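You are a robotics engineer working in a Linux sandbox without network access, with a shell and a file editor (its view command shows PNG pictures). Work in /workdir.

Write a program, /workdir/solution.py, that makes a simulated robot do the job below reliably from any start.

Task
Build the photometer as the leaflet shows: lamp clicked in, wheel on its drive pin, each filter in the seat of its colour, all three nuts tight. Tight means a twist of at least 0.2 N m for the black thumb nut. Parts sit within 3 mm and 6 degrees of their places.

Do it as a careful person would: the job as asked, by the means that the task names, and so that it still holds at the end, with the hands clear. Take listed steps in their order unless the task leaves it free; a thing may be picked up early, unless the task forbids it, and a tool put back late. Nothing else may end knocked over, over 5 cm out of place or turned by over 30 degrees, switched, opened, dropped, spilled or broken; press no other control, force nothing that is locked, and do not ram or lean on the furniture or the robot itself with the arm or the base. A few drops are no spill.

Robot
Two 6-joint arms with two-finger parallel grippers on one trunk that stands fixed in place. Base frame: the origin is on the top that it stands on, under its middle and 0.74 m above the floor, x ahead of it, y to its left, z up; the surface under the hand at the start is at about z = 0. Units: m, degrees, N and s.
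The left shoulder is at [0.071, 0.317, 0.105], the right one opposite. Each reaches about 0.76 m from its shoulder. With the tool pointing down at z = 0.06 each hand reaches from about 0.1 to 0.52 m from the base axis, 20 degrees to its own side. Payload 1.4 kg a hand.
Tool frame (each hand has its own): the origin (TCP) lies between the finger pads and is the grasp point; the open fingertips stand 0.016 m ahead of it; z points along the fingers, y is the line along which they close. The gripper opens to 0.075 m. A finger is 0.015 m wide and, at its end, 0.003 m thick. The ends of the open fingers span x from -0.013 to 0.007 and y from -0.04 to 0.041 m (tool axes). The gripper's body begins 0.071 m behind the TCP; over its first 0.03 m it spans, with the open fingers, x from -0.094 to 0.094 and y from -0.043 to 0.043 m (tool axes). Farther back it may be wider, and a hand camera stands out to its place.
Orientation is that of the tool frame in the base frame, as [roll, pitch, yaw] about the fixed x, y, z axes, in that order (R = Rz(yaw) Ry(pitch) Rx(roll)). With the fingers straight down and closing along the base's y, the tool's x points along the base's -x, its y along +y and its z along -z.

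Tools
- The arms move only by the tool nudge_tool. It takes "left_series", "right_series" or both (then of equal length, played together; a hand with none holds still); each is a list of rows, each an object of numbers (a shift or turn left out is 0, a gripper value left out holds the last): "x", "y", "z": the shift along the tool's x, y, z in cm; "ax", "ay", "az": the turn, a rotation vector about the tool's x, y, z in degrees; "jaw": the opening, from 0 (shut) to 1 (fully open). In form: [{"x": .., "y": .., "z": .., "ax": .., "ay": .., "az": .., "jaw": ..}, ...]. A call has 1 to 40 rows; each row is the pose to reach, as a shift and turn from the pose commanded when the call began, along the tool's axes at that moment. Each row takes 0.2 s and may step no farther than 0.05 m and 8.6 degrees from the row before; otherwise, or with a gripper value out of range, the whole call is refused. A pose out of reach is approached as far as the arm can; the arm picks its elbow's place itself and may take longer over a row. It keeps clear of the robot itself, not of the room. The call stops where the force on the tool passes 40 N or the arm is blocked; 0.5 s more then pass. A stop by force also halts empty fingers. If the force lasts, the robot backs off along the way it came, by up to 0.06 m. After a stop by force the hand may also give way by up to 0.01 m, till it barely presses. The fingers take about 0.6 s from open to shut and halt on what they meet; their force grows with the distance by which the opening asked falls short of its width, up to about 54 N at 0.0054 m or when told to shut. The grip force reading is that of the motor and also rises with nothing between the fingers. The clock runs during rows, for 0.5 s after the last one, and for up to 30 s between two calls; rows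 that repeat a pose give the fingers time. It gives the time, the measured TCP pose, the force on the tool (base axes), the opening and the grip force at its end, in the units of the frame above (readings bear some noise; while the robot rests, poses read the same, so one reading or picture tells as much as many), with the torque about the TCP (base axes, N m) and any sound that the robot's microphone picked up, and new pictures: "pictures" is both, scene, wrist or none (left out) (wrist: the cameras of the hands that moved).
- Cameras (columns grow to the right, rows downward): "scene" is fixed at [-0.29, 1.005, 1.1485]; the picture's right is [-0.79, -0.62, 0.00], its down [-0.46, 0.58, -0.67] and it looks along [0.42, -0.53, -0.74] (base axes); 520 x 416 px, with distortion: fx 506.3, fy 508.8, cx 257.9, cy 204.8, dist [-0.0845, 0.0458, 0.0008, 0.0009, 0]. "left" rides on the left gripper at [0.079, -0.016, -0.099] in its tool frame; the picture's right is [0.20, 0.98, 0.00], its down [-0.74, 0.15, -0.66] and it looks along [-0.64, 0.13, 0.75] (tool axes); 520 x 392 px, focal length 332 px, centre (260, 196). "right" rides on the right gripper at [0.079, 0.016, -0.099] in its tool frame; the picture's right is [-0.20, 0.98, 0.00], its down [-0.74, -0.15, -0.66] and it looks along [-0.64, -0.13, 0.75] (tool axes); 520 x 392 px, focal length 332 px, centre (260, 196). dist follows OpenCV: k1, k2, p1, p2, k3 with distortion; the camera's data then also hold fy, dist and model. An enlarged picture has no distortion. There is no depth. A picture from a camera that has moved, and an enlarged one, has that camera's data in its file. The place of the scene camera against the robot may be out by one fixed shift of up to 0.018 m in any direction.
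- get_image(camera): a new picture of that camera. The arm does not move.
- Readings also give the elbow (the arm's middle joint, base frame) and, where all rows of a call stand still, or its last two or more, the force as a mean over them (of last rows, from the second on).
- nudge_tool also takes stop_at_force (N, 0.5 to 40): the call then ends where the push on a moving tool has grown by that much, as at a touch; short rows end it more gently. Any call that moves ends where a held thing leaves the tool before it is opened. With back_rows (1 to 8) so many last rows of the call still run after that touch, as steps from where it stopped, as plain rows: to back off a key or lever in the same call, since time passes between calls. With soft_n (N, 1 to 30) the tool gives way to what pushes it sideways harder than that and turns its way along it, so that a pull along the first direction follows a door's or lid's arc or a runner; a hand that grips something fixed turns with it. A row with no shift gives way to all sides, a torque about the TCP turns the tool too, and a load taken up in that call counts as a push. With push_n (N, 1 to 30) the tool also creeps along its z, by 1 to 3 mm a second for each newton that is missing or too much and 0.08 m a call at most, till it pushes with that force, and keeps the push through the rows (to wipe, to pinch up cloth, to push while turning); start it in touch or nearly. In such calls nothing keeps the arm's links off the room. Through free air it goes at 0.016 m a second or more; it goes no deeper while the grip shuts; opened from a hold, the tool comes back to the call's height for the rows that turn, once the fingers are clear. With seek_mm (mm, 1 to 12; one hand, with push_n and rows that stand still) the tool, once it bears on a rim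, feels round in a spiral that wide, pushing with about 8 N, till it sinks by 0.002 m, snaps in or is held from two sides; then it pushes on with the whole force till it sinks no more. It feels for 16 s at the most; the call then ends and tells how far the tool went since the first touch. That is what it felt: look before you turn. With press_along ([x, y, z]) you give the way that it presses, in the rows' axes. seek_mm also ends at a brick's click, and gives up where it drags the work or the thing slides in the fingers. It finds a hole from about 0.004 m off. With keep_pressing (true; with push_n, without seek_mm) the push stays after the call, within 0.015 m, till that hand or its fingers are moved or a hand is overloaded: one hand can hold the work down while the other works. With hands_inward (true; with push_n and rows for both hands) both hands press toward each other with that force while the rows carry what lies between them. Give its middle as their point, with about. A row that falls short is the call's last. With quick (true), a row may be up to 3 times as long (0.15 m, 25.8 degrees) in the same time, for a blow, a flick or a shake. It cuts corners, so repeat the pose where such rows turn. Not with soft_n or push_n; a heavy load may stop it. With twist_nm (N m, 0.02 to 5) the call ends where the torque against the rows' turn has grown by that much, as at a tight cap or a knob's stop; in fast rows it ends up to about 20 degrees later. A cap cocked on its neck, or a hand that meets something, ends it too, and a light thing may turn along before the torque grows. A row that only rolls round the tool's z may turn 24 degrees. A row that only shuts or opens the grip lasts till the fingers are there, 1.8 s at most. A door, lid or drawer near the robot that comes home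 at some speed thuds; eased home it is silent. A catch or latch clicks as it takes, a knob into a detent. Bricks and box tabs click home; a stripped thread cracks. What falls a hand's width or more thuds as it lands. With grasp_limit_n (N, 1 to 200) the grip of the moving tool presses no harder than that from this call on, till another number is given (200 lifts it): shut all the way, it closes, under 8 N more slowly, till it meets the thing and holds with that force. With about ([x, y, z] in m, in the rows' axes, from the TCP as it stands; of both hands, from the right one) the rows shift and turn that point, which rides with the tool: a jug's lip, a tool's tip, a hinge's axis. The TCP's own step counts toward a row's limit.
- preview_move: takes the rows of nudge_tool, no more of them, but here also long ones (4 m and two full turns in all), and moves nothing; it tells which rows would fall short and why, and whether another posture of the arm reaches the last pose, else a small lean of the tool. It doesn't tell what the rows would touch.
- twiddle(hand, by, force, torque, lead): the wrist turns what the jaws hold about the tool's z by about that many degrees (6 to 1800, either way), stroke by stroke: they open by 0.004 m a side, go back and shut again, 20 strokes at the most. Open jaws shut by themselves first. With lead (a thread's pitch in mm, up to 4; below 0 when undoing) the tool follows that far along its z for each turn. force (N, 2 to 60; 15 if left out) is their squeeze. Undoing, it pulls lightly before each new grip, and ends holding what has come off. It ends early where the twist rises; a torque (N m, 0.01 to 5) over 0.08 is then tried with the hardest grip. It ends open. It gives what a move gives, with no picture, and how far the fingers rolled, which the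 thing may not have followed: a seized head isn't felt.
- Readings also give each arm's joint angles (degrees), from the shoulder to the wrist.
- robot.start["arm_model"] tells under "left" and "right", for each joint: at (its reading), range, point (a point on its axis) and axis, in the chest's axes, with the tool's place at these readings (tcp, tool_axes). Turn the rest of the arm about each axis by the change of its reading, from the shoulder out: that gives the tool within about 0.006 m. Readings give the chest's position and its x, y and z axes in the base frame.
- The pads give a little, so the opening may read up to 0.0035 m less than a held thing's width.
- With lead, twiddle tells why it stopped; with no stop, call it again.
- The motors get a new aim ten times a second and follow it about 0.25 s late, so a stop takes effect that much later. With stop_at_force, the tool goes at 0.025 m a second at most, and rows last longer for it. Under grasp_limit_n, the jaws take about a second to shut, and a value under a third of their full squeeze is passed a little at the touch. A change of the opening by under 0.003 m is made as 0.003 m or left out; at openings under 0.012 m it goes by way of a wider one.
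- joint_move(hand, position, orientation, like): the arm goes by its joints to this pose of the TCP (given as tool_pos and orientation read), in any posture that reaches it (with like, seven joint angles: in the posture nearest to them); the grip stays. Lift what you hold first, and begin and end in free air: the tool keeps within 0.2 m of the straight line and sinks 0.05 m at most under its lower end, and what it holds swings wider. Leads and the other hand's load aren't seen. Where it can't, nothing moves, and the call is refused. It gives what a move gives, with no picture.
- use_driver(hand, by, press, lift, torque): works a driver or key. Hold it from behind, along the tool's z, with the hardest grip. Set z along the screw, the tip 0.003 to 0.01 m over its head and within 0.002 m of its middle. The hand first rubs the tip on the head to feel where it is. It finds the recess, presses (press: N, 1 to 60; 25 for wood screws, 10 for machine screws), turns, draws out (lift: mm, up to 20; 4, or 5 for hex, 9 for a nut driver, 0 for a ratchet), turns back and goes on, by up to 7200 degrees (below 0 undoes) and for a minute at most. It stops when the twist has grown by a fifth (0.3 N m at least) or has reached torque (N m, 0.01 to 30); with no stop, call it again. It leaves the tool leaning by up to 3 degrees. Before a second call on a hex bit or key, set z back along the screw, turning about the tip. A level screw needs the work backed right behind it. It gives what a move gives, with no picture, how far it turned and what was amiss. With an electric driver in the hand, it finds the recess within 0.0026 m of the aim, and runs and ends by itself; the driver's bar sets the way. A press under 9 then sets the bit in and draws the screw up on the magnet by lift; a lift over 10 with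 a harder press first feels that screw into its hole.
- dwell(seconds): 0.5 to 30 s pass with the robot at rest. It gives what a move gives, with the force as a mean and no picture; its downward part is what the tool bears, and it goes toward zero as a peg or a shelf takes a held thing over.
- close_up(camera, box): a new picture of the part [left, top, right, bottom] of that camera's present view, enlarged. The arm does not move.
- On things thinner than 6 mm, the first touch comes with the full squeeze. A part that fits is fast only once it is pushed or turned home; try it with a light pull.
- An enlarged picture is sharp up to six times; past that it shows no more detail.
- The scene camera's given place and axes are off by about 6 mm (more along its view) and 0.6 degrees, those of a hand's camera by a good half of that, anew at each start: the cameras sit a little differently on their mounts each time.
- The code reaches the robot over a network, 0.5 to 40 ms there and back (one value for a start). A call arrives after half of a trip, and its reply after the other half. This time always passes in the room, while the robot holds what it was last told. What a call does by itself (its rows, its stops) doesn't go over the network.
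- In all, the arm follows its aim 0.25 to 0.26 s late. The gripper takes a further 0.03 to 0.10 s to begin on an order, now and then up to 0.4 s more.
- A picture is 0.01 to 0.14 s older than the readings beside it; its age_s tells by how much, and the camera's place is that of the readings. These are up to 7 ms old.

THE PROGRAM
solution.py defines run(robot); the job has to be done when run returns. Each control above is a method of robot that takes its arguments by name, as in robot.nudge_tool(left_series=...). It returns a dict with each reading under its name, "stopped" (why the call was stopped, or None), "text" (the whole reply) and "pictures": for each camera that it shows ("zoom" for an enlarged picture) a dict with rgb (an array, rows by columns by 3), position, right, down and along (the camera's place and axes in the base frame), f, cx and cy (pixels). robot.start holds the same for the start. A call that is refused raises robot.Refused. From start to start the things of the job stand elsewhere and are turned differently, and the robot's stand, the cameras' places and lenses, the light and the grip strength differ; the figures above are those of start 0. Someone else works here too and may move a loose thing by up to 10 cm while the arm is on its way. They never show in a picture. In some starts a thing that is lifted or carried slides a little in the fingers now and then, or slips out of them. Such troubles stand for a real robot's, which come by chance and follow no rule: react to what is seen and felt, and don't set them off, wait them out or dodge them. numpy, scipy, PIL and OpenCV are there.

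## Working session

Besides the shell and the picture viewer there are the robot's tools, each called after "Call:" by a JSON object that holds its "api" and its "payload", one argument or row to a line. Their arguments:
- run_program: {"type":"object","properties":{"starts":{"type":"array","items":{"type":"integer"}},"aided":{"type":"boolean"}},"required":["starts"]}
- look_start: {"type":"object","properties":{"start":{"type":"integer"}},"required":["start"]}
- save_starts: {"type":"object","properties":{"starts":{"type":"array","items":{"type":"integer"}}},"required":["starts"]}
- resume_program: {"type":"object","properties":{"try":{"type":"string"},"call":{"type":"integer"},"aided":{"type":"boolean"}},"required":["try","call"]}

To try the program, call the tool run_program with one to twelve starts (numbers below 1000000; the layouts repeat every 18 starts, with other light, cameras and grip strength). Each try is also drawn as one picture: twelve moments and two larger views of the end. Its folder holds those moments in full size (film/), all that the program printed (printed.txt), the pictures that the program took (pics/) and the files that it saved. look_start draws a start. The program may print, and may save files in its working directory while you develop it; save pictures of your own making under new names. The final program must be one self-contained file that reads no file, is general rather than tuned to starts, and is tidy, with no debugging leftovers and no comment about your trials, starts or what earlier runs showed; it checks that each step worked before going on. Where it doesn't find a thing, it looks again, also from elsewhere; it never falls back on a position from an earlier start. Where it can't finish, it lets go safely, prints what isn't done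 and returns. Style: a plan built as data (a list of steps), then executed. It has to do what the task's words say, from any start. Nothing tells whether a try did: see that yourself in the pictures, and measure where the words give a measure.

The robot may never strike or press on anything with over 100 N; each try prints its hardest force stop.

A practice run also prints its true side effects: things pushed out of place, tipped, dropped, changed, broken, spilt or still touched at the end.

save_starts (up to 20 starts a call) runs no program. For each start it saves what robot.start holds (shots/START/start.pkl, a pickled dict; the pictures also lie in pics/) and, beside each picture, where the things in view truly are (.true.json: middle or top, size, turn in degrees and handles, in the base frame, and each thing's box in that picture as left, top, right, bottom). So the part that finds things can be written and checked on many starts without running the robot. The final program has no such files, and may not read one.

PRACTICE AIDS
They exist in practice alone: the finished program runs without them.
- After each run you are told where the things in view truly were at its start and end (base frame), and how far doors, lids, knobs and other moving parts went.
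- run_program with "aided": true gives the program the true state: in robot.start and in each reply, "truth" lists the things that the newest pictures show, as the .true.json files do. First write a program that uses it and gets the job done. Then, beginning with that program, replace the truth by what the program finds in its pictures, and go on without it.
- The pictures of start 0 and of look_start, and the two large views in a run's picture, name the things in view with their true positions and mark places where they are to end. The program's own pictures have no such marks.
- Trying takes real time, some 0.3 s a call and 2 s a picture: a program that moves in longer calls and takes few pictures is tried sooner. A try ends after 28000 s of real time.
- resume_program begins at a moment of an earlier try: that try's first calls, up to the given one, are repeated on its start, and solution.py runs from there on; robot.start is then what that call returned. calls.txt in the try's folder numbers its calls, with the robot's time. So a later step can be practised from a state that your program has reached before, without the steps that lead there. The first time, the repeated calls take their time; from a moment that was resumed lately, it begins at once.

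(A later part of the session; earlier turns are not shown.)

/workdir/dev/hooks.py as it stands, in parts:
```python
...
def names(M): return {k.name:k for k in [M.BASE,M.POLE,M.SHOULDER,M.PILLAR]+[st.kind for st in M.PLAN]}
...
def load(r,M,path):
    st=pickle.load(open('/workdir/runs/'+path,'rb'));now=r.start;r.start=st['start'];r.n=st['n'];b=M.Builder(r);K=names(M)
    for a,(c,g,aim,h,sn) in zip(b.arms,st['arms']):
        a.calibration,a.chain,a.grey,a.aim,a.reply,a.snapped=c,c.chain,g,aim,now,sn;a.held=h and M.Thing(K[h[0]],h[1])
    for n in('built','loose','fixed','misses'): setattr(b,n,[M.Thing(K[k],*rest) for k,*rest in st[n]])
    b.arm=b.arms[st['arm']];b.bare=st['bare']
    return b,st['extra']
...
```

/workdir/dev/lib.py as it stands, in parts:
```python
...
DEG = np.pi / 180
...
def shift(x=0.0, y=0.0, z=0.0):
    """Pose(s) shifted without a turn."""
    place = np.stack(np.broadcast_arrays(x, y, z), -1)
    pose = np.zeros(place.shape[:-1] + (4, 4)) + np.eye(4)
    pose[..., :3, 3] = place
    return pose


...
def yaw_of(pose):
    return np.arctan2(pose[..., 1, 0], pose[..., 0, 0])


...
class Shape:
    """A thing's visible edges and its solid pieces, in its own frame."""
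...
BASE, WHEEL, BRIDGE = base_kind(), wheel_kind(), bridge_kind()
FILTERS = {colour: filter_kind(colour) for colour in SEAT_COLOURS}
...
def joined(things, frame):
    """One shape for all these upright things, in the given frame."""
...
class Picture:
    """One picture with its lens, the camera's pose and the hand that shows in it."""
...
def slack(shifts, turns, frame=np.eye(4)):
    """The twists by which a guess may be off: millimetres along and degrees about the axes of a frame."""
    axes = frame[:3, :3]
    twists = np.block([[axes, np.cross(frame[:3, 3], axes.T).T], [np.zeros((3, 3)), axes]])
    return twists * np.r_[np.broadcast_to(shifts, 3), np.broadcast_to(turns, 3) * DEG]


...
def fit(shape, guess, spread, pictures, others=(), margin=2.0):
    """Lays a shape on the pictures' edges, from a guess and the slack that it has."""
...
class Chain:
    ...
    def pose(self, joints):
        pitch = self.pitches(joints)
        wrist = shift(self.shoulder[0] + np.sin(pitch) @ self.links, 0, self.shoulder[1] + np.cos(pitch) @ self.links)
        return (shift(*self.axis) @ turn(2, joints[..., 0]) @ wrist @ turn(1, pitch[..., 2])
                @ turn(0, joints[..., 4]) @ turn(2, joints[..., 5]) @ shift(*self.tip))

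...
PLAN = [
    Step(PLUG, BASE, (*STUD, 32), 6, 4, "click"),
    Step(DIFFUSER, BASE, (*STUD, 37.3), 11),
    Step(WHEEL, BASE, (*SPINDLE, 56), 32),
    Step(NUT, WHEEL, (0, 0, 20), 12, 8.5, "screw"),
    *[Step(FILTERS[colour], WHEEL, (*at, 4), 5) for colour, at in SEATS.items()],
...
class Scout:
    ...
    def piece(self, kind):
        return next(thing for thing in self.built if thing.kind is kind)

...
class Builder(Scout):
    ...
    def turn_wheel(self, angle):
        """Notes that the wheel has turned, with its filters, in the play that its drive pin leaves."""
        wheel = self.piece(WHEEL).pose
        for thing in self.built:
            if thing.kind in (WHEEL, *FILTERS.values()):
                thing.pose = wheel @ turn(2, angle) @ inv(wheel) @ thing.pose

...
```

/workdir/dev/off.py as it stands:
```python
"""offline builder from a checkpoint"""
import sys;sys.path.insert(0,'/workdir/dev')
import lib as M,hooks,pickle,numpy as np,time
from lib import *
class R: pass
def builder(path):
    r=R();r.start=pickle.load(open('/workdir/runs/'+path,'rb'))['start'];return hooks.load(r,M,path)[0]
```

```bash
cd /workdir/runs; cat > /workdir/dev/brief.sh <<'EOF'
#!/bin/sh
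# brief.sh run from to : log between two step marks without travel noise
sed -n "/^STEP $2/,/^STEP $3/p" /workdir/runs/$1/log.txt | grep -v "travel\|^#.*rest\|run<move\|regrip" | sed 's/ T\[[^]]*\]//; s/{.*}//' | cut -c1-${4:-150}
EOF
chmod +x /workdir/dev/brief.sh; /workdir/dev/brief.sh 035_start83 "16 0" "16 2" | grep -v see_guide | head -70; /workdir/dev/brief.sh 035_start83 "16 7" "17 0" | grep -v "see_guide\|screw\|tight" | head -50
```

```text
STEP 16 0 thumb nut
#1090 1736s l run<run 19 p[100.9  -9.9 105.2] F[ 0.3 -0.4  1.2] o42.7 
  fit392 measure thumb nut q0.86 n114 at[102.2  -0.6   3.3] d[ 1.5  0.2  0.7  0.1 -0.   0. ]
  fit393 measure thumb nut q0.79 n114 at[102.   -1.    4.4] d[-0.2 -0.3  1.1 -0.1  0.1  0. ]
#1094 1738s l run<run 6 p[101.3  -9.4  54.3] F[ 0.1 -0.2  1.7] o42.7 
#1095 1739s l run<run 2 p[100.5  -9.2  48.7] F[ 0.8 -1.3  1.3] o42.7 
  fit394 measure thumb nut q0.74 n117 at[102.   -1.7   4.7] d[ 0.  -0.8  0.3 -0.1  0.1  0. ]
#1097 1741s l run<run 3 p[100.1  -9.5  36.8] F[-1.2  1.7  0. ] o42.7 
#1098 1742s l run<run 2 p[100.2 -10.   33. ] F[-0.7  0.3  2.4] o42.7 
#1099 1743s l set_fingers<take 1 p[100.  -10.   32.1] F[-1.2  1.8  0.2] o25.9 
#1100 1744s l run<convey 4 p[100.9 -11.8  51.1] F[ 1.   0.2 -3.5] o37.9 
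#1101 1746s l run<convey 1 p[101.2 -12.   52.5] F[-0.8  1.7 -1.5] o0.7 
SABOTAGE thumb nut 4 25 [102.9  -3.7  25.2]
!! 16 0 Trouble('dropped on purpose') run<convey<attempt
== checkpoint 16_1 call 1101 t=1746 wall=2724
STEP 16 1 thumb nut
#1102 1747s l let_go<attempt 1 p[101.4 -13.3  54.1] F[-2.2  3.5 -1.1] o0.7 
#1103 1748s l set_fingers<let_go 1 p[101.2 -13.1  53.9] F[-2.3  3.2 -0.7] o34.8 
#1104 1750s l run<run 5 p[101.6 -13.1  71.1] F[ 0.8  0.4 -2.8] o34.8 
#1105 1754s l run<run 19 p[292.9 504.7 323.5] F[-0.7 -0.6 -3.7] o34.8 
#1106 1763s r run<run 40 p[239.4 -37.5 215.2] F[-1.4 -2.4 -1.3] o74.9 
#1107 1764s r run<run 2 p[239.5 -36.7 215.5] F[-2.4  0.  -0.2] o74.9 
  rec395 thumb nut 1p q0.82 n51 lead[102.9  -3.7  33.2] mid[103.6  -3.3  12. ] lean1 1s
#1111 1768s r run<run 9 p[  42.1 -115.7  174. ] F[-0.9  0.3  0.6] o74.9 
  rec396 thumb nut 2p q0.85 n101 lead[102.9  -3.7  33.2] mid[103.7  -3.1  12.3] lean0 3s
#1115 1783s r run<run 40 p[ 284.7 -513.2  321.3] F[-1.4  0.2 -0.5] o74.9 
#1116 1784s r run<run 1 p[ 284.7 -513.   320.9] F[-1.6  0.8 -2.1] o74.9 
#1117 1791s l run<run 34 p[103.1  -9.7 105.9] F[0.4 0.8 1.3] o42.7 
  fit397 measure thumb nut q0.90 n116 at[102.7  -6.7   3.6] d[-1.  -3.5 -0.6  0.  -0.  -0. ]
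  fit398 measure thumb nut q0.80 n116 at[102.7  -6.4   4.4] d[-0.   0.3  0.8  0.1 -0.1 -0. ]
#1121 1794s l run<run 6 p[101.2 -16.   50.7] F[0.9 0.7 2.2] o42.7 
#1122 1795s l run<run 2 p[100.1 -15.2  43.8] F[0.1 0.2 1.3] o42.7 
  fit399 measure thumb nut q0.75 n118 at[102.   -6.3   4.9] d[-0.7  0.   0.5  0.  -0.1 -0. ]
#1124 1796s l run<run 3 p[100.4 -14.6  32.8] F[-0.9  1.2  1.9] o42.7 
#1125 1797s l run<run 2 p[100.4 -14.9  29.7] F[0.  0.9 1.5] o42.7 
#1126 1798s l set_fingers<take 1 p[100.6 -14.7  28.7] F[ 1.6 -4.5  4.8] o25.7 
#1127 1803s l run<run 21 p[267.9 174.8 134.7] F[ 3.6 -2.3  0.7] o25.7 
#1128 1804s l run<run 2 p[266.6 176.1 135.2] F[ 0.9 -0.9 -0.1] o25.7 
  fit400 line_up thumb nut q0.76 n104 at[261.1 183.3 113.7] d[-0.1  0.1  0.1  0.5 -0.4  0. ]
#1131 1806s l run<run 3 p[263.2 181.5 131.3] F[ 2.  -1.5  0.6] o25.7 
  fit402 line_up thumb nut q0.76 n104 at[257.5 188.9 110. ] d[-0.  -0.   0.   0.1 -0.2  0. ]
#1134 1808s l run<run 3 p[266.  180.7 129.4] F[-0.9 -0.1  0.5] o25.7 
#1135 1809s l run<run 2 p[267.4 179.5 126.6] F[-0.7 -0.3  1.7] o25.7 
#1136 1810s l lower<insert 4 p[266.  180.4 120.8] F[ 3.  -1.1 13.9] o25.7 
  fit404 line_up thumb nut q0.79 n104 at[260.7 187.7  99.4] d[ 0.1 -0.  -0.   0.1 -0.1  0. ]
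#1139 1812s l run<run 4 p[270.8 175.4 130.9] F[-3.4  1.8 -2.9] o25.7 
  fit406 line_up thumb nut q0.69 n104 at[265.5 182.7 109.5] d[-0.1  0.   0.1 -0.  -0.1  0. ]
#1142 1814s l run<run 3 p[265.9 178.  131.3] F[ 2.9 -1.3  0.6] o25.7 
  fit408 line_up thumb nut q0.74 n104 at[260.5 185.5 109.9] d[ 0.   0.  -0.  -0.1  0.1 -0. ]
#1145 1816s l run<run 2 p[262.7 180.  129. ] F[ 3.  -2.   1.8] o25.7 
#1146 1817s l run<run 3 p[265.5 181.2 125. ] F[ 3.  -2.5  1.5] o25.7 
#1147 1819s l lower<insert 4 p[265.1 179.2 121. ] F[ 2.4 -1.  11.5] o25.7 
  fit410 line_up thumb nut q0.80 n104 at[259.9 186.6  99.7] d[-0.  -0.   0.1  0.2 -0.1  0. ]
#1150 1821s l run<run 4 p[269.9 175.2 132. ] F[-2.9  1.5 -2.3] o25.7 
  fit412 line_up thumb nut q0.70 n104 at[264.6 182.6 110.6] d[-0.   0.  -0.  -0.2 -0.   0. ]
#1153 1823s l run<run 3 p[267.2 177.1 131.8] F[ 3.8 -1.7  1.4] o25.7 
  fit414 line_up thumb nut q0.69 n104 at[261.8 184.6 110.5] d[-0.   0.   0.  -0.1  0.  -0. ]
#1156 1824s l run<run 2 p[262.8 181.3 128.6] F[ 2.7 -0.9  0.8] o25.7 
#1157 1826s l run<run 3 p[265.1 179.9 127. ] F[0.2 0.  0.7] o25.7 
#1158 1827s l lower<insert 4 p[264.  179.7 121.5] F[-0.9  0.3  3.4] o25.7  stopped in row 4 (left hand): the force on the tool changed by as much as w
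  fit416 line_up thumb nut q0.78 n104 at[258.8 187.  100.1] d[-0.  -0.   0.1  0.2 -0.   0. ]
#1161 1829s l run<run 4 p[267.8 174.8 134.6] F[-2.8  2.5 -2.7] o25.7 
  fit418 line_up thumb nut q0.76 n104 at[262.4 182.3 113.2] d[ 0.1  0.  -0.2 -0.1  0.2 -0. ]
#1164 1831s l run<run 3 p[263.1 180.1 131.6] F[ 1.3 -2.3  0.2] o25.7 
  fit420 line_up thumb nut q0.77 n104 at[257.5 187.6 110.3] d[-0.  -0.   0.1  0.1 -0.   0. ]
#1167 1833s l run<run 3 p[266.6 180.8 128.8] F[ 1.8 -1.5  2. ] o25.7 
#1168 1834s l run<run 2 p[266.6 179.4 126.4] F[ 1.3 -0.4  1.5] o25.7 
#1169 1835s l lower<insert 4 p[265.  180.9 120.8] F[ 1.7 -2.2 14.4] o25.7 
  fit422 line_up thumb nut q0.77 n104 at[259.7 188.3  99.5] d[-0.  -0.   0.   0.  -0.1  0. ]
#1172 1838s l run<run 4 p[270.5 172.9 129.9] F[-4.   2.  -3.1] o25.7 
STEP 16 7 thumb nut
#1614 2406s l run<run 20 p[185.  192.7  28. ] F[ 0.1 -0.1  1.3] o25.2 
#1615 2407s l run<run 2 p[183.9 190.1  26.5] F[ 2.3 -1.4  0.5] o25.2 
#1616 2408s l lower<set_down 4 p[183.  192.   20.1] F[-2.2 -0.3 10.3] o25.2 
#1617 2409s l let_go<set_down 1 p[182.6 191.7  20.4] F[ 2.5 -1.8  5.7] o25.2 
#1618 2410s l set_fingers<let_go 1 p[182.7 192.3  20. ] F[-0.2 -1.9  1.2] o35.0 
#1619 2411s l run<run 5 p[184.4 190.2  38.5] F[-0.7  0.8 -2.2] o35.0 
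#1620 2416s l run<run 23 p[173.  119.2 160.8] F[ 2.  -0.9  1.9] o74.9 
  rec610 thumb nut 1p q0.87 n54 lead[180.2 201.1   8. ] mid[180.3 201.7   7.9] lean0 1s
#1624 2420s l run<run 7 p[197.6 156.  157.6] F[-2.6 -0.2 -1.5] o74.9 
  rec611 thumb nut 2p q0.89 n108 lead[180.2 201.1   8. ] mid[179.4 201.9   7.7] lean0 3s
#1629 2429s l run<run 16 p[253.8 236.7 154.5] F[ 1.8 -1.6  2.3] o74.9 
  rec612 thumb nut 3p q0.76 n162 lead[180.2 201.1   8. ] mid[179.7 201.8   7.7] lean0 6s
#1633 2441s l run<run 9 p[185.4 192.7  95.6] F[ 1.9 -1.9  2.3] o42.0 
  fit613 measure thumb nut q0.97 n114 at[179.9 200.5  -0.4] d[ 0.2 -1.3 -0.1 -0.  -0.  -0. ]
  fit614 measure thumb nut q0.83 n114 at[179.9 200.7   0.2] d[-0.   0.2  0.6 -0.  -0.   0. ]
#1637 2444s l run<run 6 p[183.1 191.6  41. ] F[-0.2  0.   2. ] o42.0 
#1638 2444s l run<run 2 p[182.  190.   36.6] F[ 1.5 -1.8  1.2] o42.0 
  fit615 measure thumb nut q0.68 n117 at[180.2 200.5   0.1] d[ 0.3 -0.2 -0.1 -0.   0.   0. ]
#1640 2446s l run<run 4 p[182.2 189.7  24.8] F[-0.9  0.4  2.3] o42.0 
#1641 2447s l run<run 2 p[182.4 189.6  21.1] F[-0.5 -1.2  1.9] o42.0 
#1642 2448s l set_fingers<take 1 p[181.9 189.3  20.7] F[-0.2  0.3  3.9] o25.0 
#1643 2452s l run<run 18 p[268.9 176.8 130. ] F[-2.6  2.2 -3.5] o25.0 
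#1644 2453s l run<run 2 p[268.3 174.4 134.6] F[-3.4  2.9 -3.2] o25.0 
  fit616 line_up thumb nut q0.75 n101 at[262.2 183.3 114.2] d[ 0.2 -0.   0.2  0.1  0.3 -0. ]
#1647 2455s l run<run 3 p[263.2 177.9 130.3] F[ 3.1 -1.4  1.7] o25.0 
  fit618 line_up thumb nut q0.72 n101 at[257.2 186.9 110. ] d[-0.1  0.   0.1 -0.1 -0.   0. ]
#1650 2457s l run<run 3 p[265.2 176.6 127.7] F[ 1.3 -1.9  1.5] o25.0 
#1651 2458s l run<run 3 p[266.8 176.6 124. ] F[ 0.9 -1.3  1.7] o25.0 
#1652 2460s l lower<insert 4 p[266.4 174.5 116.1] F[ 3.8 -0.9  6.4] o25.0 
  fit620 line_up thumb nut q0.72 n101 at[260.7 183.6  95.6] d[-0.1  0.2 -0.1  0.9  0.6  0. ]
  fit622 line_up thumb nut q0.73 n101 at[260.7 183.6  95.6] d[-0.   0.   0.  -0.   0.1  0. ]
  fit624 line_up thumb nut q0.75 n101 at[260.9 183.9  94. ] d[-0.7 -0.3  0.8 -0.5  0.5  0. ]
  fit626 line_up thumb nut q0.75 n102 at[261.2 184.3  91.6] d[ 1.5  1.  -0.7  0.8  0.6  0. ]
  fit628 line_up thumb nut q0.74 n101 at[261.1 184.4  89.2] d[ 0.2  0.2  0.5 -0.3  0.5  0. ]
  fit630 line_up thumb nut q0.60 n101 at[260.8 184.1  88.5] d[ 0.3 -1.7  0.2  0.7 -0.1  0. ]
#1699 2594s l let_go<attempt 1 p[266.  174.2 108.9] F[0.3 1.  0.1] o25.7 
#1700 2595s l set_fingers<let_go 1 p[265.9 173.7 109.3] F[-1.4  1.3 -0.9] o35.8 
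#1701 2597s l run<run 5 p[266.9 173.1 127.9] F[-1.9  1.4 -2.3] o35.8 
#1702 2598s l set_fingers<check 1 p[267.  173.  128.9] F[-1.7  2.4 -2.3] o39.6 
  fit633 check thumb nut q0.79 n118 at[261.1 184.4  88.3] d[-0.2 -1.1  2.9  1.3  0.6  0. ]
!! 16 7 Trouble('the thumb nut is not in its place') check<attempt
== checkpoint 16_8 call 1704 t=2598 wall=4436
STEP 16 8 thumb nut
#1705 2604s l run<run 23 p[308.8 192.5 188.5] F[-2.3  0.  -2.2] o74.6 
  rec634 thumb nut 1p q0.82 n56 lead[261.9 184.4 100.2] mid[260.8 185.3  95.4] lean0 1s
#1709 2610s l run<run 19 p[286.3 183.  168.3] F[ 1.6 -1.6  2.1] o74.6 
  rec635 thumb nut 2p q0.65 n108 lead[261.9 184.4 100.2] mid[261.5 184.5  96.7] lean0 2s
#1713 2615s l run<run 7 p[308.5 254.1 194.8] F[-1.8 -1.4 -2.9] o74.6 
  rec636 thumb nut 3p q0.66 n146 lead[261.9 184.4 100.2] mid[261.4 184.4  96.9] lean0 4s
```

```bash
cd /workdir/runs; /workdir/dev/brief.sh 035_start83 "16 1" "16 2" | grep "see_guide\|line_up" | head -14;  /workdir/dev/brief.sh 035_start83 "16 7" "17 0" | grep "see_guide\|line_up\|check" | head -30; /workdir/dev/brief.sh 035_start83 "15 0" "16 0" | grep "see_guide\|line_up\|check" | head -12; cd 035_start83; python - <<'EOF'
import cv2,numpy as np
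ims=[cv2.imread(f'ov/{k}.jpg') for k in (403,405,619,632)]
cv2.imwrite('/workdir/v/a.png',np.vstack([np.hstack([cv2.resize(i,(780,294)) for i in ims[j:j+2]]) for j in (0,2)]))
cv2.imwrite('/workdir/v/a.png',np.vstack([ims[0],ims[2]]))
EOF
```

```text
  fit400 line_up thumb nut q0.76 n104 at[261.1 183.3 113.7] d[-0.1  0.1  0.1  0.5 -0.4  0. ]
  fit401 see_guide guide q0.71 n1535 at[327.5 203.5   0.4] d[-0.3  0.7  0.4  0.3 -0.5 -1.1]
  fit402 line_up thumb nut q0.76 n104 at[257.5 188.9 110. ] d[-0.  -0.   0.   0.1 -0.2  0. ]
  fit403 see_guide guide q0.75 n1447 at[328.  202.8   0.7] d[ 0.2  0.1  0.7  0.3 -0.6 -1.4]
  fit404 line_up thumb nut q0.79 n104 at[260.7 187.7  99.4] d[ 0.1 -0.  -0.   0.1 -0.1  0. ]
  fit405 see_guide guide q0.74 n1440 at[327.5 202.6  -0.4] d[-0.3 -0.1 -0.4  0.3 -0.4 -1.5]
  fit406 line_up thumb nut q0.69 n104 at[265.5 182.7 109.5] d[-0.1  0.   0.1 -0.  -0.1  0. ]
  fit407 see_guide guide q0.72 n1564 at[327.  202.2   0.2] d[-0.8 -0.5  0.2  0.2 -0.4 -1.4]
  fit408 line_up thumb nut q0.74 n104 at[260.5 185.5 109.9] d[ 0.   0.  -0.  -0.1  0.1 -0. ]
  fit409 see_guide guide q0.73 n1514 at[326.9 202.    0.8] d[-0.9 -0.7  0.8  0.3 -0.5 -1.5]
  fit410 line_up thumb nut q0.80 n104 at[259.9 186.6  99.7] d[-0.  -0.   0.1  0.2 -0.1  0. ]
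  fit411 see_guide guide q0.73 n1457 at[327.2 201.1  -0.3] d[-0.7 -1.7 -0.3  0.3 -0.6 -1.6]
  fit412 line_up thumb nut q0.70 n104 at[264.6 182.6 110.6] d[-0.   0.  -0.  -0.2 -0.   0. ]
  fit413 see_guide guide q0.71 n1562 at[326.7 201.6   0.2] d[-1.1 -1.1  0.2  0.1 -0.6 -1.3]
  fit616 line_up thumb nut q0.75 n101 at[262.2 183.3 114.2] d[ 0.2 -0.   0.2  0.1  0.3 -0. ]
  fit617 see_guide guide q0.71 n1601 at[326.2 202.   -1.1] d[-1.7 -0.8 -1.1  0.2 -0.4 -1.5]
  fit618 line_up thumb nut q0.72 n101 at[257.2 186.9 110. ] d[-0.1  0.   0.1 -0.1 -0.   0. ]
  fit619 see_guide guide q0.73 n1554 at[327.1 200.8  -0.7] d[-0.7 -1.9 -0.7  0.4 -0.5 -1.6]
  fit620 line_up thumb nut q0.72 n101 at[260.7 183.6  95.6] d[-0.1  0.2 -0.1  0.9  0.6  0. ]
  fit621 see_guide guide q0.70 n1392 at[326.9 200.9  -0.8] d[-1.  -1.9 -0.8  0.3 -0.6 -1.6]
  fit622 line_up thumb nut q0.73 n101 at[260.7 183.6  95.6] d[-0.   0.   0.  -0.   0.1  0. ]
  fit623 see_guide guide q0.70 n1394 at[326.9 200.8  -0.8] d[-0.9 -1.9 -0.8  0.3 -0.6 -1.5]
  fit624 line_up thumb nut q0.75 n101 at[260.9 183.9  94. ] d[-0.7 -0.3  0.8 -0.5  0.5  0. ]
  fit625 see_guide guide q0.76 n488 at[326.8 201.7  -0.2] d[-1.  -1.  -0.2  0.6 -0.6 -0.6]
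  fit626 line_up thumb nut q0.75 n102 at[261.2 184.3  91.6] d[ 1.5  1.  -0.7  0.8  0.6  0. ]
  fit627 see_guide guide q0.76 n460 at[327.3 202.4   0. ] d[-0.5 -0.3  0.   0.8 -0.5 -0.4]
  fit628 line_up thumb nut q0.74 n101 at[261.1 184.4  89.2] d[ 0.2  0.2  0.5 -0.3  0.5  0. ]
  fit629 see_guide guide q0.75 n477 at[327.2 202.1  -0. ] d[-0.7 -0.7 -0.   0.8 -0.5 -0.6]
  fit630 line_up thumb nut q0.60 n101 at[260.8 184.1  88.5] d[ 0.3 -1.7  0.2  0.7 -0.1  0. ]
  fit631 see_guide guide q0.67 n1093 at[327.6 200.9  -1.1] d[-0.2 -1.9 -1.1  0.2 -0.8 -1.5]
#1702 2598s l set_fingers<check 1 p[267.  173.  128.9] F[-1.7  2.4 -2.3] o39.6 
  fit632 see_guide guide q0.68 n904 at[328.3 201.   -2.3] d[ 0.4 -1.7 -2.3  0.5 -1.  -1.1]
  fit633 check thumb nut q0.79 n118 at[261.1 184.4  88.3] d[-0.2 -1.1  2.9  1.3  0.6  0. ]
!! 16 7 Trouble('the thumb nut is not in its place') check<attempt
== checkpoint 16_8 call 1704 t=2598 wall=4436
  fit640 line_up thumb nut q0.82 n103 at[261.2 184.2  88.2] d[-0.6  0.3  0.3 -0.3 -0.   0. ]
  fit641 see_guide guide q0.73 n1152 at[327.6 201.7   0.3] d[-0.2 -1.   0.3  0.4 -0.6 -1.2]
  fit642 line_up thumb nut q0.80 n103 at[261.3 184.2  88.2] d[ 0.  -0.  -0.1 -0.   0.  -0. ]
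  fit643 see_guide guide q0.72 n1153 at[327.6 201.7   0.3] d[-0.2 -1.   0.3  0.4 -0.6 -1.2]
  fit644 line_up thumb nut q0.80 n104 at[261.5 184.9  88.4] d[-0.1  0.   0.2 -0.9  0.4 -0. ]
  fit645 see_guide guide q0.71 n1257 at[327.7 202.9   0.4] d[-0.2  0.2  0.4  0.3 -0.6 -1. ]
#1743 2645s l set_fingers<check 1 p[267.5 174.5 127. ] F[-2.7  2.3 -1.8] o39.6 
  fit646 see_guide guide q0.72 n1453 at[327.1 202.   -0.3] d[-0.7 -0.7 -0.3  0.2 -0.4 -1.4]
  fit647 check thumb nut q0.75 n118 at[261.1 184.3  88.3] d[ 0.7 -1.6  0.7 -0.7  0.7  0. ]
  fit368 line_up thumb nut q0.78 n101 at[392.3 185.6 116. ] d[-0.4  0.3  0.4  0.1  0.2 -0. ]
  fit369 see_guide guide q0.79 n514 at[327.  201.6  -0.7] d[-0.9 -1.2 -0.7 -0.1  0.3  0. ]
  fit370 line_up thumb nut q0.77 n101 at[391.2 184.4 110.5] d[-0.   0.   0.  -0.1  0.1 -0. ]
  fit371 see_guide guide q0.77 n538 at[327.5 200.8  -0.8] d[-0.3 -1.9 -0.8  0.1  0.4  0. ]
  fit372 line_up thumb nut q0.80 n101 at[393.  182.2  99.4] d[-0.   0.   0.  -0.1 -0.   0. ]
  fit373 see_guide guide q0.76 n523 at[327.9 201.8  -2.3] d[ 0.1 -0.9 -2.3  0.5  0.3 -0.2]
  fit374 line_up thumb nut q0.81 n101 at[398.4 184.8 108.9] d[ 0.  -0.  -0.1  0.  -0.1  0. ]
  fit375 see_guide guide q0.81 n445 at[328.  202.6  -2.1] d[ 0.1 -0.1 -2.1  0.1  0.1  0.2]
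  fit376 line_up thumb nut q0.78 n101 at[392.9 182.7 107.6] d[ 0.   0.   0.   0.   0.1 -0. ]
  fit377 see_guide guide q0.77 n522 at[327.3 201.5  -0.7] d[-0.5 -1.2 -0.7 -0.   0.5  0.1]
  fit378 line_up thumb nut q0.80 n101 at[392.8 184.5  95.5] d[-0.2 -0.   0.1 -0.  -0.4  0. ]
  fit379 see_guide guide q0.77 n524 at[327.3 201.9  -1.2] d[-0.6 -0.9 -1.2 -0.   0.7  0.1]
```

View /workdir/v/a.png

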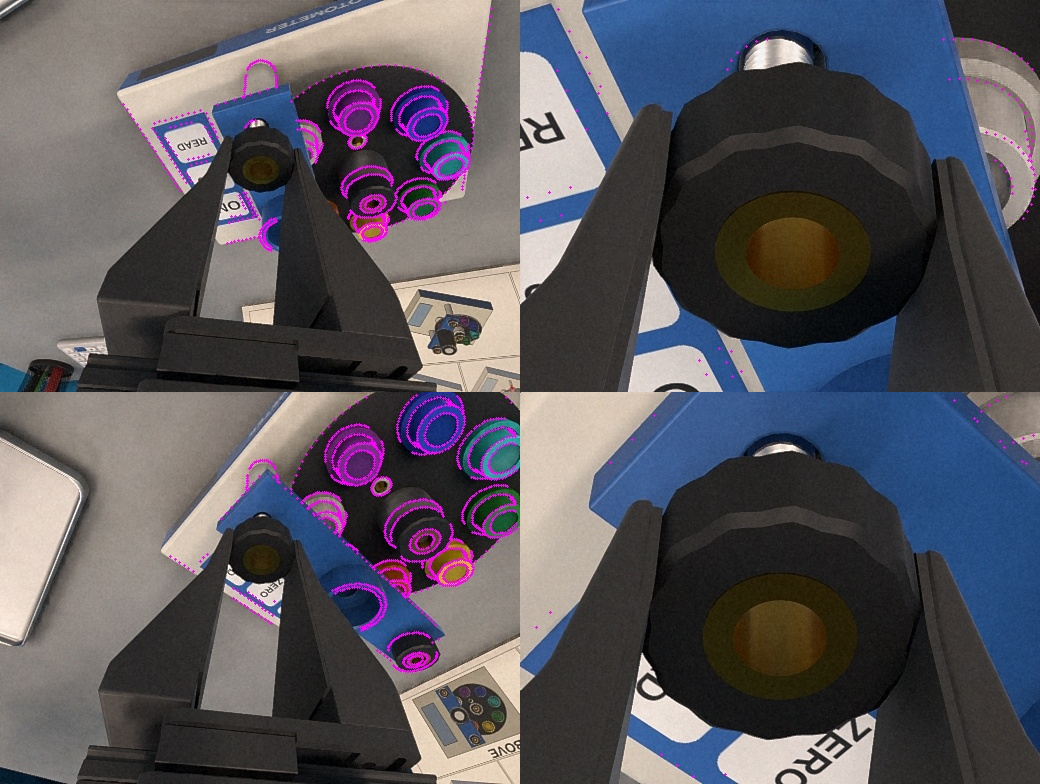

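```bash
cd /workdir/dev; cat > g1.py <<'EOF'
"""see_guide variants on saved pictures: error of the place against where the part ended"""
from off import *
import re,cv2,glob
from multiprocessing import Pool
K=hooks.names(M)
def pic(v):
    eye,tool,blocks,grey,d=v;h=Shape();h.blocks=blocks;return Picture(dict(d,rgb=cv2.imdecode(d['rgb'],1)),eye,(h,tool),grey)
def cases(run,steps):
    txt=open(f'/workdir/runs/{run}/log.txt').read()
    for m in re.finditer(r'STEP (\d+) (\d+) .*?(?=\nSTEP|\Z)',txt,re.S):
        i,k=int(m[1]),int(m[2]);body=m[0]
        if i not in steps: continue
        G=[int(x) for x in re.findall(r'fit(\d+) see_guide guide',body)]
        end=re.findall(r'check .*? at\[(.*?)\]',body)
        if G and end: yield run,i,k,G[:3],np.array(end[0].split(),float)
def one(c):
    run,i,k,G,end=c;b=builder(f'{run}/ck/{i}_{k}.pkl');step=PLAN[i];line=f'{run[-2:]} {i}.{k}'
    for g in G[1:2]:
        _,guess,spread,P,others,margin=pickle.load(open(f'/workdir/runs/{run}/ov/{g}.pkl','rb'));P=[pic(v) for v in P];part=(K[others[0][0]].shape,others[0][1])
        guide=b.piece(step.guide);at=shift(*step.at);e=lambda F:np.round((F.pose@at)[:2,3]-end[:2],1)
        t=time.time();seen=fit(joined(b.built,guide.pose),guide.pose,spread,P,[part],1.5)
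        turning=[x for x in b.built if x.kind in(WHEEL,*FILTERS.values())];still=[x for x in b.built if x not in turning];mv=seen.pose@inv(guide.pose)
        def re_(g1,g2,sp): return fit(joined(g1,guide.pose),seen.pose,sp,P,[part]+[(x.kind.shape,mv@x.pose) for x in g2],1.5)
        S=re_(still,turning,slack(1,(.2,.2,1),at));W=re_(turning,still,slack(1,(.2,.2,2),inv(guide.pose)@turning[0].pose))
        d=yaw_of(inv(S.pose)@W.pose);b.turn_wheel(d)
        A=fit(joined(b.built,guide.pose),guide.pose,spread,P,[part],1.5)
        line+=f' | all{e(seen)} q{seen.quality:.2f} still{e(S)} q{S.quality:.2f} n{S.count} wheel q{W.quality:.2f} n{W.count} d{d/DEG:.1f} again{e(A)} q{A.quality:.2f} {time.time()-t:.1f}s'
    return line
if __name__=='__main__':
    C=[c for r in sys.argv[2:] for run in sorted(glob.glob(f'/workdir/runs/{r}*')) for c in cases(run.split('/')[-1],eval(sys.argv[1]))]
    for l in Pool(2).imap(one,C): print(l)
EOF
python g1.py 'range(12,19)' 035 030_start3
```

```text
81 12.1 | all[-0.1 -0.4] q0.86 still[-0.  -0.1] q0.84 n337 wheel q0.87 n1272 d-0.3 again[-0.1 -0.3] q0.86 2.4s
81 13.1 | all[ 0.2 -0. ] q0.80 still[-0.5 -0.5] q0.76 n419 wheel q0.83 n1788 d-0.5 again[ 0.4 -0.4] q0.81 2.2s
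81 14.0 | all[0.3 1.3] q0.82 still[0.4 1.4] q0.75 n343 wheel q0.87 n816 d-0.3 again[0.5 1.2] q0.82 1.7s
81 15.1 | all[-0.8  0.8] q0.82 still[-1.4  0.5] q0.84 n230 wheel q0.82 n445 d-0.4 again[-1.   0.7] q0.83 2.1s
81 16.1 | all[-0.6  2.2] q0.78 still[-0.6  2. ] q0.81 n443 wheel q0.81 n658 d-0.3 again[-0.6  2. ] q0.78 2.3s
81 17.3 | all[0.4 1.2] q0.82 still[-0.1  1. ] q0.89 n647 wheel q0.81 n957 d0.2 again[0.4 1.2] q0.82 2.1s
81 18.0 | all[-0.2  1.8] q0.86 still[-0.2  1.8] q0.86 n342 wheel q0.00 n0 d0.0 again[-0.2  1.8] q0.86 1.5s
83 12.1 | all[0.7 0.2] q0.86 still[0.3 1.1] q0.86 n157 wheel q0.96 n160 d-1.3 again[0.6 0.8] q0.91 1.1s
83 13.6 | all[-1.3 -0.5] q0.85 still[-0.9 -0.2] q0.95 n288 wheel q0.89 n358 d-1.3 again[-0.8 -0.1] q0.92 1.6s
83 14.1 | all[-1.1 -0.7] q0.62 still[ 0.3 -0.8] q0.81 n464 wheel q0.79 n795 d-0.9 again[-0.4 -0.9] q0.74 1.8s
83 15.0 | all[-0.2 -1.9] q0.77 still[-0.4 -1.6] q0.73 n194 wheel q0.84 n339 d-1.4 again[-0.8 -0.8] q0.80 1.8s
83 16.7 | all[-0.9  0.8] q0.73 still[ 0.4 -0.2] q0.75 n470 wheel q0.79 n1054 d-1.1 again[-0.  -0.4] q0.75 2.5s
83 16.8 | all[-0.4  1.5] q0.72 still[0.5 0.4] q0.74 n338 wheel q0.75 n806 d-1.3 again[0.4 0.2] q0.73 2.3s
83 17.2 | all[ 1.5 -0. ] q0.68 still[ 1.5 -0.1] q0.69 n718 wheel q0.76 n669 d-1.4 again[ 1.4 -0.1] q0.72 2.3s
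83 18.0 | all[ 1.8 -0.2] q0.75 still[0.1 0.6] q0.82 n329 wheel q0.81 n720 d-0.9 again[1.3 0.1] q0.79 2.0s
84 12.0 | all[-1.  1.] q0.88 still[-1.   0.9] q0.89 n131 wheel q0.94 n13 d-1.5 again[-0.9  0.9] q0.89 1.2s
84 13.5 | all[ 0.3 -0.6] q0.77 still[0.2 0.1] q0.76 n405 wheel q0.80 n1579 d0.3 again[ 0.1 -0.3] q0.77 2.0s
84 14.1 | all[-0.   0.4] q0.74 still[0.4 0.3] q0.75 n430 wheel q0.81 n965 d-0.1 again[0.  0.4] q0.74 1.9s
84 15.1 | all[-0.2 -1. ] q0.81 still[-0.1 -1.1] q0.84 n223 wheel q0.81 n461 d-0.3 again[-0.1 -0.7] q0.80 2.1s
84 16.0 | all[-0.9  0.9] q0.76 still[-0.9  0.9] q0.84 n430 wheel q0.75 n482 d0.2 again[-0.9  0.9] q0.76 2.3s
84 17.1 | all[0.1 0.9] q0.78 still[0.4 1. ] q0.84 n627 wheel q0.82 n977 d0.5 again[0.2 0.9] q0.78 2.3s
84 18.4 | all[-0.3  0.6] q0.74 still[0.2 1. ] q0.77 n536 wheel q0.80 n805 d1.0 again[0.1 0.6] q0.77 2.1s
36 12.0 | all[ 0.9 -0.3] q0.88 still[ 0.7 -0.1] q0.86 n125 wheel q0.93 n39 d0.9 again[ 1.4 -0.7] q0.88 1.2s
36 13.0 | all[1.3 1. ] q0.91 still[1.1 0.8] q0.96 n279 wheel q0.90 n550 d0.2 again[1.3 1. ] q0.92 1.8s
36 14.0 | all[ 1.4 -1. ] q0.72 still[0.6 0. ] q0.78 n384 wheel q0.75 n1132 d0.2 again[ 1.3 -0.9] q0.73 2.0s
36 15.0 | all[0.8 1.8] q0.83 still[0.4 2.1] q0.93 n174 wheel q0.81 n292 d-0.3 again[0.6 1.9] q0.84 1.7s
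36 16.0 | all[1.1 1.5] q0.76 still[1.  1.6] q0.85 n416 wheel q0.75 n1094 d0.1 again[1.1 1.5] q0.76 2.4s
36 17.0 | all[-0.3  0.2] q0.78 still[-0.6  0.4] q0.85 n647 wheel q0.72 n494 d0.8 again[ 0.2 -0.1] q0.75 2.1s
36 18.0 | all[0.8 0.4] q0.79 still[0.2 0.7] q0.85 n444 wheel q0.76 n668 d0.2 again[1.  0.3] q0.78 2.0s
39 12.0 | all[-0.3  0.1] q0.93 still[-0.4  0.2] q0.90 n160 wheel q0.97 n144 d-0.0 again[-0.3  0.1] q0.93 1.2s
39 13.0 | all[-0.4  0.3] q0.84 still[-0.5  0.1] q0.82 n339 wheel q0.85 n1827 d-0.3 again[-0.3  0.1] q0.84 1.8s
39 14.0 | all[0.6 0.6] q0.76 still[1.2 0.8] q0.82 n513 wheel q0.82 n950 d0.3 again[0.6 0.3] q0.74 1.8s
39 15.0 | all[0.3 2.1] q0.88 still[0.1 2.2] q0.90 n181 wheel q0.88 n290 d0.1 again[0.3 2.1] q0.88 1.9s
39 16.0 | all[0.1 1. ] q0.77 still[0.4 1.1] q0.82 n423 wheel q0.78 n1095 d0.1 again[0.1 1.1] q0.77 2.2s
39 17.0 | all[-0.8  0. ] q0.81 still[ 0.4 -0.1] q0.90 n147 wheel q0.84 n356 d1.4 again[-1.1 -1. ] q0.73 1.7s
39 18.0 | all[1.8 0.3] q0.83 still[0.7 0.8] q0.82 n271 wheel q0.85 n638 d0.1 again[1.8 0.3] q0.83 1.5s
```

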